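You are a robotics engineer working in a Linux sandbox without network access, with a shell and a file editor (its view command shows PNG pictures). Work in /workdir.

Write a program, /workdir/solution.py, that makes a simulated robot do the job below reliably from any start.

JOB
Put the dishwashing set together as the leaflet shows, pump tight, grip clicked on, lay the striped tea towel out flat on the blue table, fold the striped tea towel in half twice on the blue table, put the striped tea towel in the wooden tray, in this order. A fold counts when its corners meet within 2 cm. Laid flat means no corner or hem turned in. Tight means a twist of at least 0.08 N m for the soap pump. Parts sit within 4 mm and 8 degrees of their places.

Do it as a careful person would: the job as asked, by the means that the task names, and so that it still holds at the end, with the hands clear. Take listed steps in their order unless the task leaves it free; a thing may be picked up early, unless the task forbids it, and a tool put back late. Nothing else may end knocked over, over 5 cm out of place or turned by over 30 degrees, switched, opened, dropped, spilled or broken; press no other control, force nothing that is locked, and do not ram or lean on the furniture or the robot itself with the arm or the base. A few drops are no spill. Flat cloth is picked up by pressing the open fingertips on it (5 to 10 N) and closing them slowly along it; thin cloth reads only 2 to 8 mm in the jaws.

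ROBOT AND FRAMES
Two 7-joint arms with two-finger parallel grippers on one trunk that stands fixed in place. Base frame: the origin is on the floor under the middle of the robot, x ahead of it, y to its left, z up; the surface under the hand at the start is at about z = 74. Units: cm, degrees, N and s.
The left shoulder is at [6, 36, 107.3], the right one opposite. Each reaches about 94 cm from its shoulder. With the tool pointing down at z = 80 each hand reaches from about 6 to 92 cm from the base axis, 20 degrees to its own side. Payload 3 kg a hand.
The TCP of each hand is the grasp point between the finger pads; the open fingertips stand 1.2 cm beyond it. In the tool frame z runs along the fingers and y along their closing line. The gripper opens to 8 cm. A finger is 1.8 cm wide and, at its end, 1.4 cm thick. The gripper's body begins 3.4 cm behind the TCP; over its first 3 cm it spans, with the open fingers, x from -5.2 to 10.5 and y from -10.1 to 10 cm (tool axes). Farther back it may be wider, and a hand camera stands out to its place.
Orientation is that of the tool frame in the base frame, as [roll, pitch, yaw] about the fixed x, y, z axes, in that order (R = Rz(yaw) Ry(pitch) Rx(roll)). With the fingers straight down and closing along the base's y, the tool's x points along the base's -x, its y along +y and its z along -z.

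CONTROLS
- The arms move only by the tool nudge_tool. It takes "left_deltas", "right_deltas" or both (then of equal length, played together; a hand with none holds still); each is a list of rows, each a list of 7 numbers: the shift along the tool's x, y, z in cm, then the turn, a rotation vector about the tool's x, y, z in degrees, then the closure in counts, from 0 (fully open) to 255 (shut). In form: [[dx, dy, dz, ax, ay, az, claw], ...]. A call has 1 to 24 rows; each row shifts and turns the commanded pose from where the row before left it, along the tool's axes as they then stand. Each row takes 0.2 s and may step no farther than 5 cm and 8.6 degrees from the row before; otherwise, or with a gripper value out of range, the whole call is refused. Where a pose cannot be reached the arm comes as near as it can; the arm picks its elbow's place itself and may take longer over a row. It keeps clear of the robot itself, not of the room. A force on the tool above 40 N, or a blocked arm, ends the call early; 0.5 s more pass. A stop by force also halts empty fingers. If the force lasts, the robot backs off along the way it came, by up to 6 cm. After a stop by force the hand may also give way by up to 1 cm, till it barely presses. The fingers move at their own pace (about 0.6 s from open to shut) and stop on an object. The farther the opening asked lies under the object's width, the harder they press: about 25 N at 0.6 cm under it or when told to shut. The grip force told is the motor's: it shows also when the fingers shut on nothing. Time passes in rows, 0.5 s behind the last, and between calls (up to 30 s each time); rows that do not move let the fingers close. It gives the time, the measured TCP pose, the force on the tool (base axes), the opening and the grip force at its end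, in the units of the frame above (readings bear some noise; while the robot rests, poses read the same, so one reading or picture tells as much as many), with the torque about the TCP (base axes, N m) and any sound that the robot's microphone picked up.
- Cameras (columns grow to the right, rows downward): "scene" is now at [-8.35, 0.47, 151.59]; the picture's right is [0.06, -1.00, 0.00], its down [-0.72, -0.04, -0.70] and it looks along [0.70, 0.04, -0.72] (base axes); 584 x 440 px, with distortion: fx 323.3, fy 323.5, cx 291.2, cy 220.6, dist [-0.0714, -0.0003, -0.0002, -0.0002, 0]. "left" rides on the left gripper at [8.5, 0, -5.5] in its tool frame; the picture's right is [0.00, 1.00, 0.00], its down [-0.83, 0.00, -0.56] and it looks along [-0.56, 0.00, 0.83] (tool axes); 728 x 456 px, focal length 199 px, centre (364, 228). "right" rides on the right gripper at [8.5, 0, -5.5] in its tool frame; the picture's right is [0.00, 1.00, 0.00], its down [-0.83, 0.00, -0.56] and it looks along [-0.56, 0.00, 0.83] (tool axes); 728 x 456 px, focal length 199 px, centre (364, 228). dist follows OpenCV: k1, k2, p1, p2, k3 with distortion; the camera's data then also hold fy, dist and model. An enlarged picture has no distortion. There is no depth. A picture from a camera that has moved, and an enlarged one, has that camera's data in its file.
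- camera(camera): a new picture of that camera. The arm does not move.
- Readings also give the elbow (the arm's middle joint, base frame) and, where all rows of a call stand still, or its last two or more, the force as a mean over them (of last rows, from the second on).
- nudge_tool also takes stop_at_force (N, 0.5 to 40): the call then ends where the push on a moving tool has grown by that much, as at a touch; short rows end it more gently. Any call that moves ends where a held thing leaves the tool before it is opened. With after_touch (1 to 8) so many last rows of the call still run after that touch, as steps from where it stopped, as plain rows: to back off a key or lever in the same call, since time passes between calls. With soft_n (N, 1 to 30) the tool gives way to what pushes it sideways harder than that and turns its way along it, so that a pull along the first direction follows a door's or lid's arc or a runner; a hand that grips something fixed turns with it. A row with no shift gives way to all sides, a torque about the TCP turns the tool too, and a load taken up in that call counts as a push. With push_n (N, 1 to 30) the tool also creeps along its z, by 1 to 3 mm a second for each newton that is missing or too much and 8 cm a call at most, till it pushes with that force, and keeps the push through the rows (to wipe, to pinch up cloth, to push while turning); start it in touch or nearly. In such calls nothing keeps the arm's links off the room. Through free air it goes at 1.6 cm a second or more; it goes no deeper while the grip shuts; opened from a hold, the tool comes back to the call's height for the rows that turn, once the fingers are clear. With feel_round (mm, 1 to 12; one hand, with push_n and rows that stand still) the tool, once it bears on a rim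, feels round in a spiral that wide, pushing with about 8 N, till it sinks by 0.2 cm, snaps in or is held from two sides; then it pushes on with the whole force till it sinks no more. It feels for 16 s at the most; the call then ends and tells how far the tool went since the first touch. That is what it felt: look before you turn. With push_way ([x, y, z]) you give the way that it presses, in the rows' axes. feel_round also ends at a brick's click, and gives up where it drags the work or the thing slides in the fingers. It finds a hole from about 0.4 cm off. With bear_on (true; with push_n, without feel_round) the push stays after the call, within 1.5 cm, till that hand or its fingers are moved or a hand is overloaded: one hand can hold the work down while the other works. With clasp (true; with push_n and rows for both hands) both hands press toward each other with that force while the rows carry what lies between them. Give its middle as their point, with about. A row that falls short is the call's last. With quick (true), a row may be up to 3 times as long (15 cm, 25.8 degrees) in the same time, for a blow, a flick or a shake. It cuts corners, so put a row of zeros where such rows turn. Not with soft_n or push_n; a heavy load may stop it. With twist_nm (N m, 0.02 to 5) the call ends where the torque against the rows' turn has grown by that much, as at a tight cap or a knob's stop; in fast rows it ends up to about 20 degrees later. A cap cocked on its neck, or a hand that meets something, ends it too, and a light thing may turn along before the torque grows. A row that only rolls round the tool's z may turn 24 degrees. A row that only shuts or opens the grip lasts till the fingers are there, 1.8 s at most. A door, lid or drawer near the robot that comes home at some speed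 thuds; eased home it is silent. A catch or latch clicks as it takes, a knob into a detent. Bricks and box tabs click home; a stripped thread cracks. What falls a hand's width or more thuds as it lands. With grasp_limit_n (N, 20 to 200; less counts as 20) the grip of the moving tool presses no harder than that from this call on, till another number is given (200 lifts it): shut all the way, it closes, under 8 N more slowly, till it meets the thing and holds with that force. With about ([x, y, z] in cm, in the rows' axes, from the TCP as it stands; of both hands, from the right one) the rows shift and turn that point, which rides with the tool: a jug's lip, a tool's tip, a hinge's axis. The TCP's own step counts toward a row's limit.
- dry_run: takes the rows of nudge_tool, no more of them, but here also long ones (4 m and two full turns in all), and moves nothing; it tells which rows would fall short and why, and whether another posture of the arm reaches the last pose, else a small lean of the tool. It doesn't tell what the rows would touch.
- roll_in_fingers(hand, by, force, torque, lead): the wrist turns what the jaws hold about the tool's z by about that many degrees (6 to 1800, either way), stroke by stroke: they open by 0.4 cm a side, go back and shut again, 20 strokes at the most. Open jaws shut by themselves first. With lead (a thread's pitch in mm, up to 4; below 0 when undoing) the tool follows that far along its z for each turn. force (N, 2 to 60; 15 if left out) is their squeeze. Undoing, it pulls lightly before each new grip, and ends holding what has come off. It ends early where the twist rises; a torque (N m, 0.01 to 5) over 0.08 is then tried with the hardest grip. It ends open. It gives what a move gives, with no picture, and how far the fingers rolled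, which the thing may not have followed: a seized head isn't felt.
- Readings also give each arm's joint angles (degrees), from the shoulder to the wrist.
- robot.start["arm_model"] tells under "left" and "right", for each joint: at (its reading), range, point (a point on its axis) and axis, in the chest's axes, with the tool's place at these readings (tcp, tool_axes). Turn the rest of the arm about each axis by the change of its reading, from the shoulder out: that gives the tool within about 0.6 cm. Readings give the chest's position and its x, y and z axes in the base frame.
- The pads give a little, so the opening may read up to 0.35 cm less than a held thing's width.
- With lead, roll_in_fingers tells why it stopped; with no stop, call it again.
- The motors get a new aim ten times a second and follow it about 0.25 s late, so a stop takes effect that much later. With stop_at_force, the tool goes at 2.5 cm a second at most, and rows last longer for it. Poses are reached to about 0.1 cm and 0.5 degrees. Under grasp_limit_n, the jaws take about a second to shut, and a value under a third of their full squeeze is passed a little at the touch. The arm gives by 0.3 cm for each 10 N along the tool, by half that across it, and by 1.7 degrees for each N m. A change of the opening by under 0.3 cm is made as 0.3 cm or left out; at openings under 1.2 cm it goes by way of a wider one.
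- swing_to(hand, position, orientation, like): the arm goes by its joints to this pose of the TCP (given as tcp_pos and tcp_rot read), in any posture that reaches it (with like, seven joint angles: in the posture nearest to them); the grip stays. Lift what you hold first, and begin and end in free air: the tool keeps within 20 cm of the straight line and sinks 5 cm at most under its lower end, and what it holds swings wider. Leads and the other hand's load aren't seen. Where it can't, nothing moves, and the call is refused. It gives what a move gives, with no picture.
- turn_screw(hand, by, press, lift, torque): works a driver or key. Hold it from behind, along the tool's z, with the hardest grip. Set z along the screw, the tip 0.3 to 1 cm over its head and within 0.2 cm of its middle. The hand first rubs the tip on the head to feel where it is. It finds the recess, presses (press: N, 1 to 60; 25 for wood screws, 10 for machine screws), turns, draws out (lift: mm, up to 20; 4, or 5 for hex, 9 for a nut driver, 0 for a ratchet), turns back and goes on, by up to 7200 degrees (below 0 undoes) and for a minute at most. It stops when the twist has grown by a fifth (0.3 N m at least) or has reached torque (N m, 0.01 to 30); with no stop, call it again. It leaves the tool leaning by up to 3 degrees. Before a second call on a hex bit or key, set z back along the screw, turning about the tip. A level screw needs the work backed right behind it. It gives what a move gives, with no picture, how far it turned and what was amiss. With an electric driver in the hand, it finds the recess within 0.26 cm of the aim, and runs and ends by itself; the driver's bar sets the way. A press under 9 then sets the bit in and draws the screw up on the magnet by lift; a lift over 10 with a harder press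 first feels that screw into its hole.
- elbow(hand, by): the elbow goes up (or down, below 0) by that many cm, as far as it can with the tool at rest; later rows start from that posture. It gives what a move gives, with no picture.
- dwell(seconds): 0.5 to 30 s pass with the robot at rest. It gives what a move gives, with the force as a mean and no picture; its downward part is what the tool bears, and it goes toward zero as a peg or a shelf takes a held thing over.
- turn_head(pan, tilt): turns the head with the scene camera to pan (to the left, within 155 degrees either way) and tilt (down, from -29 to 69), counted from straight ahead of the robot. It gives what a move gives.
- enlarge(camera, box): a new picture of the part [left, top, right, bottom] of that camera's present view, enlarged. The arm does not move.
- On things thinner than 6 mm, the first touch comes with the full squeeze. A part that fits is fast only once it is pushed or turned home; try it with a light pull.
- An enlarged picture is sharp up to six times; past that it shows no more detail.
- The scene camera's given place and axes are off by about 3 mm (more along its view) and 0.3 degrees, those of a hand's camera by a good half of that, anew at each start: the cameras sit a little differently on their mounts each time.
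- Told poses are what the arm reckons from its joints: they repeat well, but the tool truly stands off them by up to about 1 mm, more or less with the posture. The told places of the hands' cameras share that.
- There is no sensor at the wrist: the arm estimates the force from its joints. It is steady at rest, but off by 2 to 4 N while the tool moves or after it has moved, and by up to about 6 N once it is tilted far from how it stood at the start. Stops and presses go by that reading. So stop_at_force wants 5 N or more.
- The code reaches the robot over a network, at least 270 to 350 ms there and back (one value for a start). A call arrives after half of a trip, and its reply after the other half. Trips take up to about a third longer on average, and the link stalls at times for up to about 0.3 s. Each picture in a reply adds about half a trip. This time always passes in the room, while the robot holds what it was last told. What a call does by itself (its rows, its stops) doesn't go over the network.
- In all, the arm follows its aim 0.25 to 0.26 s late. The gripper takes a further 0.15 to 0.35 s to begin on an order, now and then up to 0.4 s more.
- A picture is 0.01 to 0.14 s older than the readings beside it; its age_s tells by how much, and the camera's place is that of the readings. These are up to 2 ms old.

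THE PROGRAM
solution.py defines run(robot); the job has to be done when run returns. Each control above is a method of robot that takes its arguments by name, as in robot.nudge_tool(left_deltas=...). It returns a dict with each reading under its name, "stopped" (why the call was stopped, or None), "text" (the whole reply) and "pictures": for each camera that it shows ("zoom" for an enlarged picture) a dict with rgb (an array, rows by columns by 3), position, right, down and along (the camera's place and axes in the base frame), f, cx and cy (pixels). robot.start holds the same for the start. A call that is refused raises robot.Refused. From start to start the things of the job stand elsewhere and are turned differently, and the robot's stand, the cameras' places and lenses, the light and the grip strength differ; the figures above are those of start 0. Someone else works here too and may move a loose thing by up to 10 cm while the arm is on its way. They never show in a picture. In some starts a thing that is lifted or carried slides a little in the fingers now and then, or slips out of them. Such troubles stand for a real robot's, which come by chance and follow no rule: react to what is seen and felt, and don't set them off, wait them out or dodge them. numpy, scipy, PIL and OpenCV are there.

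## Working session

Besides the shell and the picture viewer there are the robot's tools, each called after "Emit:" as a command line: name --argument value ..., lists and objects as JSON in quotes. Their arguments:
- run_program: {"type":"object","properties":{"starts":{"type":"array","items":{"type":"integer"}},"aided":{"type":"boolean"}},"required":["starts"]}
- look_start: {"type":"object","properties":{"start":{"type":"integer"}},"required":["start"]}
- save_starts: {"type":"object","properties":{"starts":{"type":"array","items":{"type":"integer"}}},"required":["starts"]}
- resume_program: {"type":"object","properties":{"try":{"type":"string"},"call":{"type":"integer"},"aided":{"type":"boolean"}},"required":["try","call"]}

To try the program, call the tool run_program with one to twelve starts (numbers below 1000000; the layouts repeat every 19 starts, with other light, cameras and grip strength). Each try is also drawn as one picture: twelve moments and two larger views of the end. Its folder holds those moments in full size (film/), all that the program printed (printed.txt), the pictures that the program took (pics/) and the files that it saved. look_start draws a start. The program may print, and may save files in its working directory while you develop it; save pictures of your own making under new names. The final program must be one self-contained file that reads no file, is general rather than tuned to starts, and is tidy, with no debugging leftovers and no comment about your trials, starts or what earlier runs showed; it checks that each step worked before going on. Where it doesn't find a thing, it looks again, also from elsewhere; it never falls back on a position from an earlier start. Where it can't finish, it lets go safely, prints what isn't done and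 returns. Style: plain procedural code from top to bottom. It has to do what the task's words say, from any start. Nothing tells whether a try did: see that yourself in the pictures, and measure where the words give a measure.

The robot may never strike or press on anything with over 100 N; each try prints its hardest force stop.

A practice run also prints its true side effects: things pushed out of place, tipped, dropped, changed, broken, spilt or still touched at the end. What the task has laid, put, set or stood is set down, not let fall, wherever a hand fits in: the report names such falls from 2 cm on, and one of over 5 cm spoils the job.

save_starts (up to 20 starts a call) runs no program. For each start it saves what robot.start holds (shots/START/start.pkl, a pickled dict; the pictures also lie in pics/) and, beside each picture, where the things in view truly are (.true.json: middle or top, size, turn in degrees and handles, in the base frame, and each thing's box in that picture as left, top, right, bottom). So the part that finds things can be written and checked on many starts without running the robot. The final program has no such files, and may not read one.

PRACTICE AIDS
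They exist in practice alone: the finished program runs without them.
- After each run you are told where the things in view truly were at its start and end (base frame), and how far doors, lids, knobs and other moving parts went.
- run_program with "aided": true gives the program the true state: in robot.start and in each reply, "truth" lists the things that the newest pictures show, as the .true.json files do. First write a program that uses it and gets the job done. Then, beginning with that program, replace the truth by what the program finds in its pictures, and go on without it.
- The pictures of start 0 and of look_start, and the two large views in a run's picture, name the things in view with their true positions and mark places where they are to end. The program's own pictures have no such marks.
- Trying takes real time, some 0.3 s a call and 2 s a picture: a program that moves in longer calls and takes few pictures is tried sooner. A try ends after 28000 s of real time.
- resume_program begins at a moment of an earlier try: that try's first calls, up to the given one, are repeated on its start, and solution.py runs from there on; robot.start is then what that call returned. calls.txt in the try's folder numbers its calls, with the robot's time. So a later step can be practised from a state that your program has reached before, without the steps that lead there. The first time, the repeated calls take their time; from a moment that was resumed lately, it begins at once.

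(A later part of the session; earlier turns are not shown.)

```bash
cd /workdir; wc -l src/*.py dev/*.py; cat mk.sh; cat src/i_cloth.py
```

```text
   130 src/a_geom.py
    74 src/b_models.py
   112 src/c_fit.py
   178 src/c_gfind.py
   111 src/d_motion.py
    78 src/e_plan.py
    10 src/f_atowel.py
   160 src/f_look.py
   263 src/g_take.py
   297 src/h_set.py
   150 src/i_cloth.py
   324 src/j_spread.py
   215 src/k_fold.py
    28 src/l_run.py
     2 dev/_v.py
    78 dev/aid.py
    21 dev/e1.py
     6 dev/e10.py
    10 dev/e11.py
    18 dev/e12.py
    12 dev/e12m.py
     7 dev/e13.py
    24 dev/e14.py
    23 dev/e15.py
    48 dev/e16.py
    31 dev/e17.py
    72 dev/e18.py
    77 dev/e19.py
    20 dev/e2.py
    22 dev/e20.py
   139 dev/e21.py
   149 dev/e22.py
     8 dev/e23.py
    45 dev/e24.py
    50 dev/e3.py
    18 dev/e4.py
    23 dev/e5.py
     7 dev/e6.py
    17 dev/e7.py
    20 dev/e8.py
    21 dev/e9.py
    53 dev/full.py
    36 dev/lay.py
    67 dev/lib0.py
    35 dev/mock.py
    23 dev/t21.py
    97 dev/towel.py
    54 dev/x.py
  3463 total
#!/bin/bash
# usage: ./mk.sh abcde [extra files]
cd /workdir; p=$1; shift
cat $(ls src/[$p]_*.py) "$@" > solution.py && python -m py_compile solution.py && wc -l solution.py
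# ---------------------------------------------------------------- seeing the towel

LENGTH, WIDTH = 45.0, 31.0
STRIPE_PERIOD, YELLOW_WIDTH = WIDTH / 8, 1.55
CELL = 0.2
CORNER_LIKE = 0.5
OUTLINE = (0.45, 0.8)

# The table from above, in cells from an origin: where the towel lies, and where it is yellow.
Chart = namedtuple("Chart", "origin cloth yellow")

# A tip of the towel's outline: how much it looks like a corner lying flat (0 to 1), the ways of its long and short
# edge, and whether its outermost stripe is yellow.
Tip = namedtuple("Tip", "place score long short yellow")


def cloth_coloured(view, pixels):
    _, red, blue = np.moveaxis(sample(view["shades"], pixels), -1, 0)
    return (red - blue > 0.19) & (np.abs(red - 0.12 + 0.2 * blue) < 0.1) & inside(view, pixels)


def chart_of(view, height=0.2):
    (front, back), (right, left) = world["table"]
    grid = floor_grid((front, back), (right, left), CELL) + [0, 0, height]
    pixels = project(view, grid)
    light, _, blue = np.moveaxis(sample(view["shades"], pixels), -1, 0)
    hidden, tray = (sample(silhouette(view, things).astype(np.float32), pixels) > 0.5
                    for things in (bodies("tray") + view["blockers"], [(MODELS["tray"], world["things"]["tray"])]))
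    cloth = cloth_coloured(view, pixels) & ~hidden
    yellow = ndimage.binary_opening(cloth & (blue < -0.72))
    cloth &= (ndimage.distance_transform_edt(~yellow) < 4.5 / CELL) & (~tray | (light > -0.4) | (blue < -0.6))
    labels, count = ndimage.label(ndimage.binary_opening(ndimage.binary_closing(cloth, iterations=2), iterations=2))
    largest = labels == 1 + np.bincount(labels[yellow], minlength=count + 2)[1:].argmax()
    cloth = ndimage.binary_fill_holes(ndimage.binary_closing(cloth) & ndimage.binary_dilation(largest, iterations=4))
    return Chart(np.array([front, right]), cloth, yellow & cloth)


def read(chart, layer, points):
    cells = np.rint((points - chart.origin) / CELL).astype(int)
    return layer[np.clip(cells[..., 0], 0, layer.shape[0] - 1), np.clip(cells[..., 1], 0, layer.shape[1] - 1)]


def cloth_points(chart):
    return chart.origin + CELL * np.argwhere(chart.cloth)


def rim_points(chart):
    contours = cv2.findContours(chart.cloth.astype(np.uint8), cv2.RETR_EXTERNAL, cv2.CHAIN_APPROX_NONE)[0]
    return chart.origin + CELL * max(contours, key=cv2.contourArea)[:, 0, ::-1]


def patch(firsts, seconds):
    return np.stack(np.meshgrid(firsts, seconds), -1).reshape(-1, 2)


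def as_corner(chart, place):
    """The corner that best matches the chart about this place."""
    places = place + patch(*[np.arange(-0.8, 0.9, 0.2)] * 2)
    axes = np.array([turn(z=angle)[:2, :2].T * [[1], [side]] for angle in range(0, 360, 5) for side in (1, -1)])
    along, off = np.arange(0.4, 4.2, 0.6), [-0.45, -1.0]
    inner = patch(along[::2], np.arange(0.35, 5.3, 0.45))

    def shown(layer, points):
        return read(chart, layer, places[:, None, None] + points @ axes)

    shape = (shown(chart.cloth, np.r_[patch(along, [0.35]), patch([0.35], along)]).mean(-1)
             * (1 - shown(chart.cloth, patch(along, off)).mean(-1)) * (1 - shown(chart.cloth, patch(off, along)).mean(-1)))
    yellow = shown(chart.yellow, inner)
    patterns = [(inner[:, 1] + lead) % STRIPE_PERIOD < YELLOW_WIDTH for lead in (YELLOW_WIDTH, 0)]
    scores = np.array([shape * (yellow[..., pattern].mean(-1) - yellow[..., ~pattern].mean(-1)) for pattern in patterns])
    colour, where, which = np.unravel_index(scores.argmax(), scores.shape)
    return Tip(places[where], scores.max(), *axes[which], bool(colour))


def tips_of(chart):
    """The pointed places of the towel's outline, the best corners first."""
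    rim = rim_points(chart)
    share = read(chart, ndimage.gaussian_filter(chart.cloth.astype(float), 1.5 / CELL), rim)
    pointed = (share == ndimage.minimum_filter1d(share, int(4 / CELL), mode="wrap")) & (share < 0.42)
    return sorted((as_corner(chart, place) for place in rim[pointed]), key=lambda tip: -tip.score)


def edge_run(chart, tip):
    """How far from the corner its long edge lies on top: so far its outermost stripe goes on unbroken."""
    steps = np.arange(1.5, LENGTH, 0.5)
    slope, bend = patch(np.arange(-0.25, 0.26, 0.02), np.arange(-0.012, 0.0121, 0.001)).T[..., None]
    points = tip.place + steps[:, None] * tip.long + (0.9 + slope * steps + bend * steps ** 2)[..., None] * tip.short
    same = read(chart, chart.yellow if tip.yellow else chart.cloth & ~chart.yellow, points)
    return 1.5 + 0.5 * np.cumprod(same[:, 1:] | same[:, :-1], axis=1).sum(1).max()


def leads_to(chart, tip, place):
    """Whether the tip is a corner whose long edge lies on top and runs to the place."""
    offset = place - tip.place
    return (tip.score > CORNER_LIKE and LENGTH - 11 < np.linalg.norm(offset) < LENGTH + 2 and unit(offset) @ tip.long > 0.85
            and edge_run(chart, tip) > LENGTH / 2)


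def oblong(chart):
    """The corners of the smallest rectangle round the towel, in turn, the first two on a side along the stripes."""
    corners = cv2.boxPoints(cv2.minAreaRect(rim_points(chart).astype(np.float32))).astype(float)
    points = cloth_points(chart)
    changes = [(read(chart, chart.yellow, points) != read(chart, chart.yellow, points + unit(corners[k + 1] - corners[k]))).mean()
               for k in (0, 1)]
    return np.roll(corners, -np.argmin(changes), axis=0)


def sides_of(corners):
    """The rectangle's size along and across the stripes."""
    return np.linalg.norm(np.diff(corners[:3], axis=0), axis=1)


def spans(chart, corners):
    """The towel's size at many places between the corners: along the first side, and across it."""
    sizes = []
    for first, second, third, fourth in (corners, np.roll(corners, -1, 0)):
        margin = 2 / np.linalg.norm(fourth - first)
        shares = np.linspace(margin, 1 - margin, 12)[:, None]
        starts, ends = first + shares * (fourth - first), second + shares * (third - second)
        steps = np.arange(-4, np.linalg.norm(second - first) + 4, 0.1)[:, None, None]
        sizes.append(0.1 * read(chart, chart.cloth, starts + steps * unit(ends - starts)).sum(0))
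    return sizes


def edge_line(rim, corner, onward):
    """A point on the towel's edge some way from the corner, and the edge's way there."""
    along = (rim - corner) @ onward
    points = rim[(along > 3.5) & (along < 13) & (np.linalg.norm(rim - corner - np.outer(along, onward), axis=1) < 4)]
    return (points.mean(0), np.linalg.svd(points - points.mean(0))[2][0]) if len(points) > 9 else (corner, onward)


def flat_corners(chart):
    """The towel's corners, in the order of oblong, if it lies flat with no corner or hem turned in; else None."""
    rim, rough, corners = rim_points(chart), oblong(chart), []
    for k, corner in enumerate(rough):
        (first, way), (second, other_way) = (edge_line(rim, corner, unit(rough[k - back] - corner)) for back in (1, 3))
        corners.append(first + way * np.linalg.lstsq(np.c_[way, other_way], second - first, rcond=None)[0][0])
    missing = cKDTree(rim).query(corners)[0]
    lengths, widths = spans(chart, rough)
    note("flat", fmt(missing, 1), "%.1f %.1f" % (lengths.min(), widths.min()))
    return np.array(corners) if missing.max() < 1.1 and lengths.min() > LENGTH - 1 and widths.min() > WIDTH - 0.4 else None


def lies_folded(chart, width, play):
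    """Whether the towel is half as long as when flat and that wide, give or take the play, as it is when its layers lie even."""
    corners = oblong(chart)
    size = np.array([LENGTH / 2, width]) + OUTLINE
    lengths, widths = spans(chart, corners)
    note("folded", fmt(sides_of(corners), 1), fmt(lengths, 1), fmt(widths, 1))
    misfits = np.sort([lengths, widths])[:, 1:-1] - size[:, None]
    return np.abs(misfits).max() < play and (sides_of(corners) - size).max() < play + 0.8
```

```bash
cd /workdir; cat src/j_spread.py
```

```text
# ---------------------------------------------------------------- handling cloth

INSET = 1.2
HALF_FINGER = 0.7
CORNER_PINCH = 5.0
TOUCHING = TABLE + 1.3
OTHER = {"left": "right", "right": "left"}
INWARD = {"left": -90.0, "right": 90.0}

# A pinch: the tool's pose and the opening as the fingertips touch, and how far the hand slides along its y while
# they close. At an edge it slides so that the inner finger stands still and the outer one draws the hem in.
Pinch = namedtuple("Pinch", "pose width slide camera_out")
holding = {}


def spot(depth, width, height=0.0):
    """The place so far behind the table's front edge, to the left of the tray's rim, and over the fingertips' touch."""
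    return np.array([world["table"][0][0] + depth, world["tray rim"] + width, TOUCHING + height])


def over_tray(points, margin=0.0):
    """Which of the places lie within the tray's rim."""
    tray = world["things"]["tray"]
    return (np.abs((points - tray[:2, 3]) @ tray[:2, :2]) < np.add([14, 10.5], margin)).all(1)


def out_of_range(hand, pose):
    """By how much the pose is too near or too far for the arm."""
    return max(23 - arm_stretch(hand, pose), arm_stretch(hand, pose) - 68, 0)


def leaning(hand, pose):
    """The pose, leaning from or to the shoulder as little as the arm needs to get there, and as the table allows."""
    axis = np.cross([*unit(pose[:2, 3] - SHOULDERS[hand]), 0], [0, 0, 1])
    poses = [shift(*pose[:3, 3]) @ turn(*lean * axis) @ shift(*-pose[:3, 3]) @ pose for lean in sorted(range(-30, 72, 2), key=abs)]
    return min(poses, key=lambda pose: out_of_range(hand, pose) + 10 * max(1.5 - height_over_table(pose, HAND_BOXES), 0))


def reaching(hand, position, yaw):
    """The pose with the fingers down and that yaw, as nearly as the arm can."""
    twist = wrist_turn(hand, pointing_down(position, yaw))
    return leaning(hand, pointing_down(position, yaw + np.clip(twist, -135, 135) - twist))


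def hand_points(pose):
    shares = np.indices((5, 9, 4)).reshape(3, -1).T / [4, 8, 3]
    return apply(pose, np.concatenate([low + shares * np.subtract(high, low) for low, high in HAND_BOXES]))


def plan_pinch(hand, centre, closing, camera_side, width, slide=0.0, other=None, best_tilt=0.0):
    """A pinch about the centre with the fingers closing, and the hand sliding, that way; or None.

    The camera goes to its side if the wrist allows. The hand tilts as far as it has to for reach and for room.
    """
    points = obstacles() if other is None else np.r_[obstacles(), hand_points(other)]
    points = points[(points[:, 2] > TABLE + 0.8) & ~over_tray(points[:, :2])]
    sides = sorted((1, -1), key=lambda side: side * (closing[1] * camera_side[0] - closing[0] * camera_side[1]))
    for side in sides:
        for tilt in sorted(range(-18, 40, 3), key=lambda tilt: abs(tilt - best_tilt)):
            pose = pointing_down([*centre, TOUCHING], heading(side * closing) - 90, tilt)
            pose[:2, 3] -= 1.2 * pose[:2, 2]
            stops = pose, raised(pose, 5), pose @ shift(y=side * slide)
            if (abs(wrist_turn(hand, pose)) < 142 and not any(out_of_range(hand, stop) for stop in stops)
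                    and min(clearance(stop, HAND_BOXES, points) for stop in stops) > 1
                    and clearance(pose, finger_boxes(0, width), points) > 0.2):
                return Pinch(pose, width, side * slide, side == sides[0])
    return None


def pinch_at_edge(hand, outer, inward, camera_side, width, other=None):
    """The pinch in which the outer fingertip starts at that place and draws the cloth inward; or None."""
    return plan_pinch(hand, outer + (width / 2 + HALF_FINGER) * inward, inward, camera_side, width, width / 2, other)


def pinch_at_tip(hand, chart, tip, other=None):
    """The pinch that takes the towel by this tip, with both fingertips on cloth; or None."""
    if tip.score > CORNER_LIKE:
        outer, inward, away = tip.place + INSET * (tip.long + tip.short), tip.short, -tip.long
    else:
        deep = chart.origin + CELL * np.argwhere(ndimage.binary_erosion(chart.cloth, iterations=int(1.8 / CELL)))
        distances = np.linalg.norm(deep - tip.place, axis=1)
        outer = deep[distances.argmin()]
        inward, away = unit(deep[distances < distances.min() + 7].mean(0) - outer), SHOULDERS[hand] - outer
    return pinch_at_edge(hand, outer, inward, away, CORNER_PINCH, other)


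def move_both(goals, step=4.0, **options):
    """Moves the hands together, each to its goal. Gives why they stopped early, or None."""
    count = max(len(between(hand, tool(hand), goal, step)) for hand, goal in goals.items())
    return play({hand: between(hand, tool(hand), goal, count=count) for hand, goal in goals.items()}, **options)


def press_along(shifts, widths, force):
    """Presses on the cloth while each hand moves by its shift, in the tool's axes, and the fingers go through the widths.

    Gives why that stopped early, or None.
    """
    rows = {hand + "_deltas": [[*map(float, np.divide(offset, len(widths))), 0, 0, 0, claw_for(width)] for width in widths]
            for hand, offset in shifts.items()}
    state["claw"].update(dict.fromkeys(shifts, claw_for(widths[-1])))
    return command("nudge_tool", **rows, push_n=force, grasp_limit_n=200)["stopped"]


def close_along(hand, goal, widths):
    """Takes the hand to the goal without pressing, while the fingers go through the widths. Gives why it stopped early, or None."""
    rows = rows_for(hand, between(hand, tool(hand), goal, count=len(widths)))
    state["claw"][hand] = claw_for(widths[-1])
    rows = [[*row[:6], claw_for(width)] for row, width in zip(rows, widths)]
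    return command("nudge_tool", **{hand + "_deltas": rows}, grasp_limit_n=200)["stopped"]


def press_on(poses, width, force):
    """Brings the fingertips, that far apart, down on the cloth till they press with the force."""
    for hand, pose in poses.items():
        state["claw"][hand] = claw_for(width)
        travel(hand, raised(pose, 7))
    move_both({hand: raised(pose, 2) for hand, pose in poses.items()}, step=2.0)
    move_both({hand: raised(pose, 0.2) for hand, pose in poses.items()}, step=0.6, stop_at_force=6)
    for _ in range(3):
        press_along(dict.fromkeys(poses, (0, 0, 0)), [width] * 4, force)
        if min(state["reading"][hand + "_contact_force"][2] for hand in poses) > force - 2.5:
            break
    note("pressed", *poses)


def take_hold(pinches, lift=3.0):
    """Presses the open fingertips on the cloth, closes them along it and lifts it a little.

    A pinch that has caught too little is smoothed out and made anew.
    """
    if not all(pinches.values()):
        raise Setback("the hands cannot get at the towel")
    holding.update(pinches)
    hands, width = list(pinches), max(pinch.width for pinch in pinches.values())
    for force in (8, 10, 10):
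        for hand, pinch in pinches.items():
            note("take", hand, fmt(pose_numbers(hand, pinch.pose), 1), pinch.slide, width)
        press_on({hand: pinch.pose for hand, pinch in pinches.items()}, width, force)
        if press_along({hand: (0, pinch.slide, 0) for hand, pinch in pinches.items()}, np.linspace(width, 0, 9)[1:], force):
            press_along(dict.fromkeys(pinches, (0, 0, 0)), [0] * 3, force)
        note("pinch", *pinches)
        pinches = {hand: pinch for hand, pinch in pinches.items() if opening(hand) < 0.15}
        if not pinches:
            return carry_cloth({hand: raised(tool(hand), lift) for hand in hands}, step=1.2)
        press_along({hand: (0, -0.8 * pinch.slide, 0) for hand, pinch in pinches.items()}, np.linspace(0, 0.8 * width, 6)[1:], 5)
        move_both({hand: raised(tool(hand), 4) for hand in pinches})
    raise Setback("the fingers got no good hold of the towel")


def carry_cloth(goals, step=4.0, **options):
    stopped = move_both(goals, step, **options)
    if any(opening(hand) < 0.1 for hand in goals) or (stopped and not options):
        raise Setback(f"the towel slipped or was held fast: {stopped}")


def yaw_of(hand):
    return pose_numbers(hand, tool(hand))[3]


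def lifted(hand, height):
    return reaching(hand, tool(hand)[:3, 3] + [0, 0, height], yaw_of(hand))


def release(*hands, wipe=(0, 0)):
    """Opens the fingers, moves them on by the wipe so that what they held falls that way, and lifts the hands."""
    for hand in hands:
        del holding[hand]
        state["claw"][hand] = claw_for(max(opening(hand), 3.5))
    play({hand: [tool(hand)] * 3 for hand in hands})
    if np.any(wipe):
        move_both({hand: shift(*wipe) @ tool(hand) for hand in hands}, step=1.0)
    move_both({hand: raised(tool(hand), 4) for hand in hands}, step=2.0)
    move_both({hand: lifted(hand, 8) for hand in hands})


def stand_back(hand):
    """Parks the hand, and untwists its arm."""
    pose = PARKED[hand]
    if np.linalg.norm(tool(hand)[:3, 3] - pose[:3, 3]) > 2:
        move(hand, lifted(hand, max(100 - tool(hand)[2, 3], 0)), pose)
    if abs(state["reading"][hand + "_joint angles"][2]) > 15:
        command("swing_to", hand=hand, position=pose[:3, 3].tolist(), like=UNTWISTED,
                orientation=Rotation.from_matrix(pose[:3, :3]).as_euler("xyz", degrees=True).tolist())


def see_towel(hand="left", height=0.2):
    """Looks down on the towel with that hand: the left over the towel's place, the right over the tray; then elsewhere."""
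    places = [("left", spot(17, 24)), ("right", spot(20, -11)), ("left", spot(17, 55)), ("right", spot(38, 10))]
    for hand, (x, y, _) in sorted(places, key=lambda place: place is not places[hand == "right"]):
        if hand in holding:
            continue
        if OTHER[hand] not in holding:
            stand_back(OTHER[hand])
        travel(hand, overhead(hand, x, y, 34))
        view = look(hand, [x, y, TABLE], 25)
        view["blockers"] += [(dict(solids=[box(*zip(*corners)) for corners in HAND_BOXES + finger_boxes(0, 1)]), tool(OTHER[hand]))]
        chart = chart_of(view, height)
        if chart.cloth.sum() * CELL ** 2 > 80:
            tips = tips_of(chart)
            note("chart", view, chart, tips)
            return chart, tips
    raise Setback("the towel was not seen")


# ---------------------------------------------------------------- laying the towel out

LEFT = LENGTH + 2.5
HANGING = WIDTH - INSET - HALF_FINGER - CORNER_PINCH


def string_out():
    """Lets the towel hang from the right hand, then draws it along the table, so that its lowest corner trails."""
    carry_cloth({"right": lifted("right", 28)})
    for width, height in ((38, 54), (38, 50), (16, 30), (-12, 8)):
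        carry_cloth({"right": reaching("right", spot(16, width, height), 60)}, step=3.0)


def side_by_side(depth, height, span):
    """The poses in which the hands hold the towel up along the table, the left one over its left edge."""
    poses = {}
    for hand, width in (("left", LEFT - INSET), ("right", LEFT - INSET - span)):
        yaw = INWARD[hand] if holding[hand].camera_out else -INWARD[hand]
        poses[hand] = reaching(hand, spot(depth, width, height), yaw)
    return poses


def stretch():
    """Lifts the towel by both pinches and draws it taut. Gives the span between the hands."""
    span = max(np.linalg.norm(tool("left")[:2, 3] - tool("right")[:2, 3]) - 4, 24)
    carry_cloth({hand: lifted(hand, 8) for hand in holding})
    carry_cloth(side_by_side(16, 38, span))
    carry_cloth(side_by_side(16, 38, np.hypot(LENGTH, WIDTH)), stop_at_force=6)
    span = np.linalg.norm(tool("left")[:3, 3] - tool("right")[:3, 3]) - 0.7
    note("span", span)
    carry_cloth(side_by_side(16, 38, span))
    return span


def lay_down(span, end):
    """Lays the hanging towel down by drawing it across the table, till the hands are at that depth."""
    way = np.sign(end - 16)
    carry_cloth(side_by_side(16 - 14 * way, HANGING + 2, span))
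    carry_cloth(side_by_side(16 + 11 * way, 4.5, span), step=2.5)
    carry_cloth(side_by_side(end, 4 + 0.7 * way, span), step=1.5)


def covers_table():
    """Whether the held towel lies open behind the hands. Bunched up, it would slide off the table's edge."""
    chart = chart_of(look("scene", spot(17, LEFT - LENGTH / 2), 28))
    share = read(chart, chart.cloth, spot(0, LEFT)[:2] + patch(np.arange(11, 25), np.arange(7 - LENGTH, -7))).mean()
    note("covers", "%.2f" % share)
    return share > 0.85


def spread(span):
    """Lays the towel out flat if it is held by a long edge, and gives whether it was. If not, it is still held.

    The held hem would end up tucked under. So it is let go past the table's front edge, where it falls open,
    and the towel is then drawn back under the fingertips.
    """
    lay_down(span, 4)
    if not covers_table():
        return False
    carry_cloth(side_by_side(-0.5, 3.3, span), step=1.5)
    release("left", "right")
    ends = {hand: plan_pinch(hand, spot(30, LEFT - width)[:2], np.array([0, 1]), np.array([-1, 0]), 6)
            for hand, width in (("left", 7), ("right", LENGTH - 7))}
    if not all(ends.values()):
        raise Setback("the hands have no room to draw the towel back")
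    press_on({hand: shift(x=-12) @ end.pose for hand, end in ends.items()}, 6, 6)
    press_along({hand: 12 * end.pose[0, :3] for hand, end in ends.items()}, [6] * 15, 6)
    move_both({hand: raised(tool(hand), 8) for hand in ends}, step=2.0)
    return True


def take_first(hand, chart, tips):
    """Pinches the first of the tips that the hand can get at. Gives that tip."""
    other = tool(OTHER[hand]) if OTHER[hand] in holding else None
    for tip in tips:
        pinch = pinch_at_tip(hand, chart, tip, other)
        if pinch:
            note("tip", fmt(tip.place, 1), "%.2f" % tip.score)
            if other is None:
                stand_back(OTHER[hand])
            take_hold({hand: pinch})
            return tip
    raise Setback(f"the {hand} hand cannot get at the towel")


def lay_by_edge(chart, tips):
    """If a long edge lies open from corner to corner, lays the towel anew by it, the far one first. Gives whether one did."""
    edges = [(left, right) for left in tips for right in tips if left.place[1] > right.place[1] + 20 and left.yellow == right.yellow
             and leads_to(chart, left, right.place) and leads_to(chart, right, left.place)]
    for left, right in sorted(edges, key=lambda edge: -edge[0].place[0] - edge[1].place[0]):
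        pinches = {"left": pinch_at_tip("left", chart, left), "right": pinch_at_tip("right", chart, right)}
        if all(pinches.values()):
            take_hold(pinches)
            if not spread(stretch()):
                release("left")
                string_out()
                release("right")
            return True
    return False


def open_out(chart, tips):
    """Takes a corner, finds the other end of its long edge, and lays the towel out by both."""
    first = take_first("right", chart, sorted(tips, key=lambda tip: -tip.score - 0.004 * tip.place[1]))
    single = first.score > 0.7 and opening("right") < 0.36
    string_out()
    way = -np.sign(np.linalg.det([first.long, first.short]))
    for attempt in range(3 if single else 0):
        chart, tips = see_towel()
        held = tool("right")[:2, 3]
        ends = sorted((tip for tip in tips if np.linalg.norm(tip.place - held) > 24),
                      key=lambda tip: -np.linalg.norm(tip.place - held) - 8 * tip.score - 50 * leads_to(chart, tip, held))
        take_first("left", chart, ends)
        span = stretch()
        if not LENGTH - 4 < span < LENGTH - 0.5:
            lay_down(span, 16 + 12 * way * (-1) ** attempt)
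        elif spread(span):
            return
        release("left")
    release("right")
```

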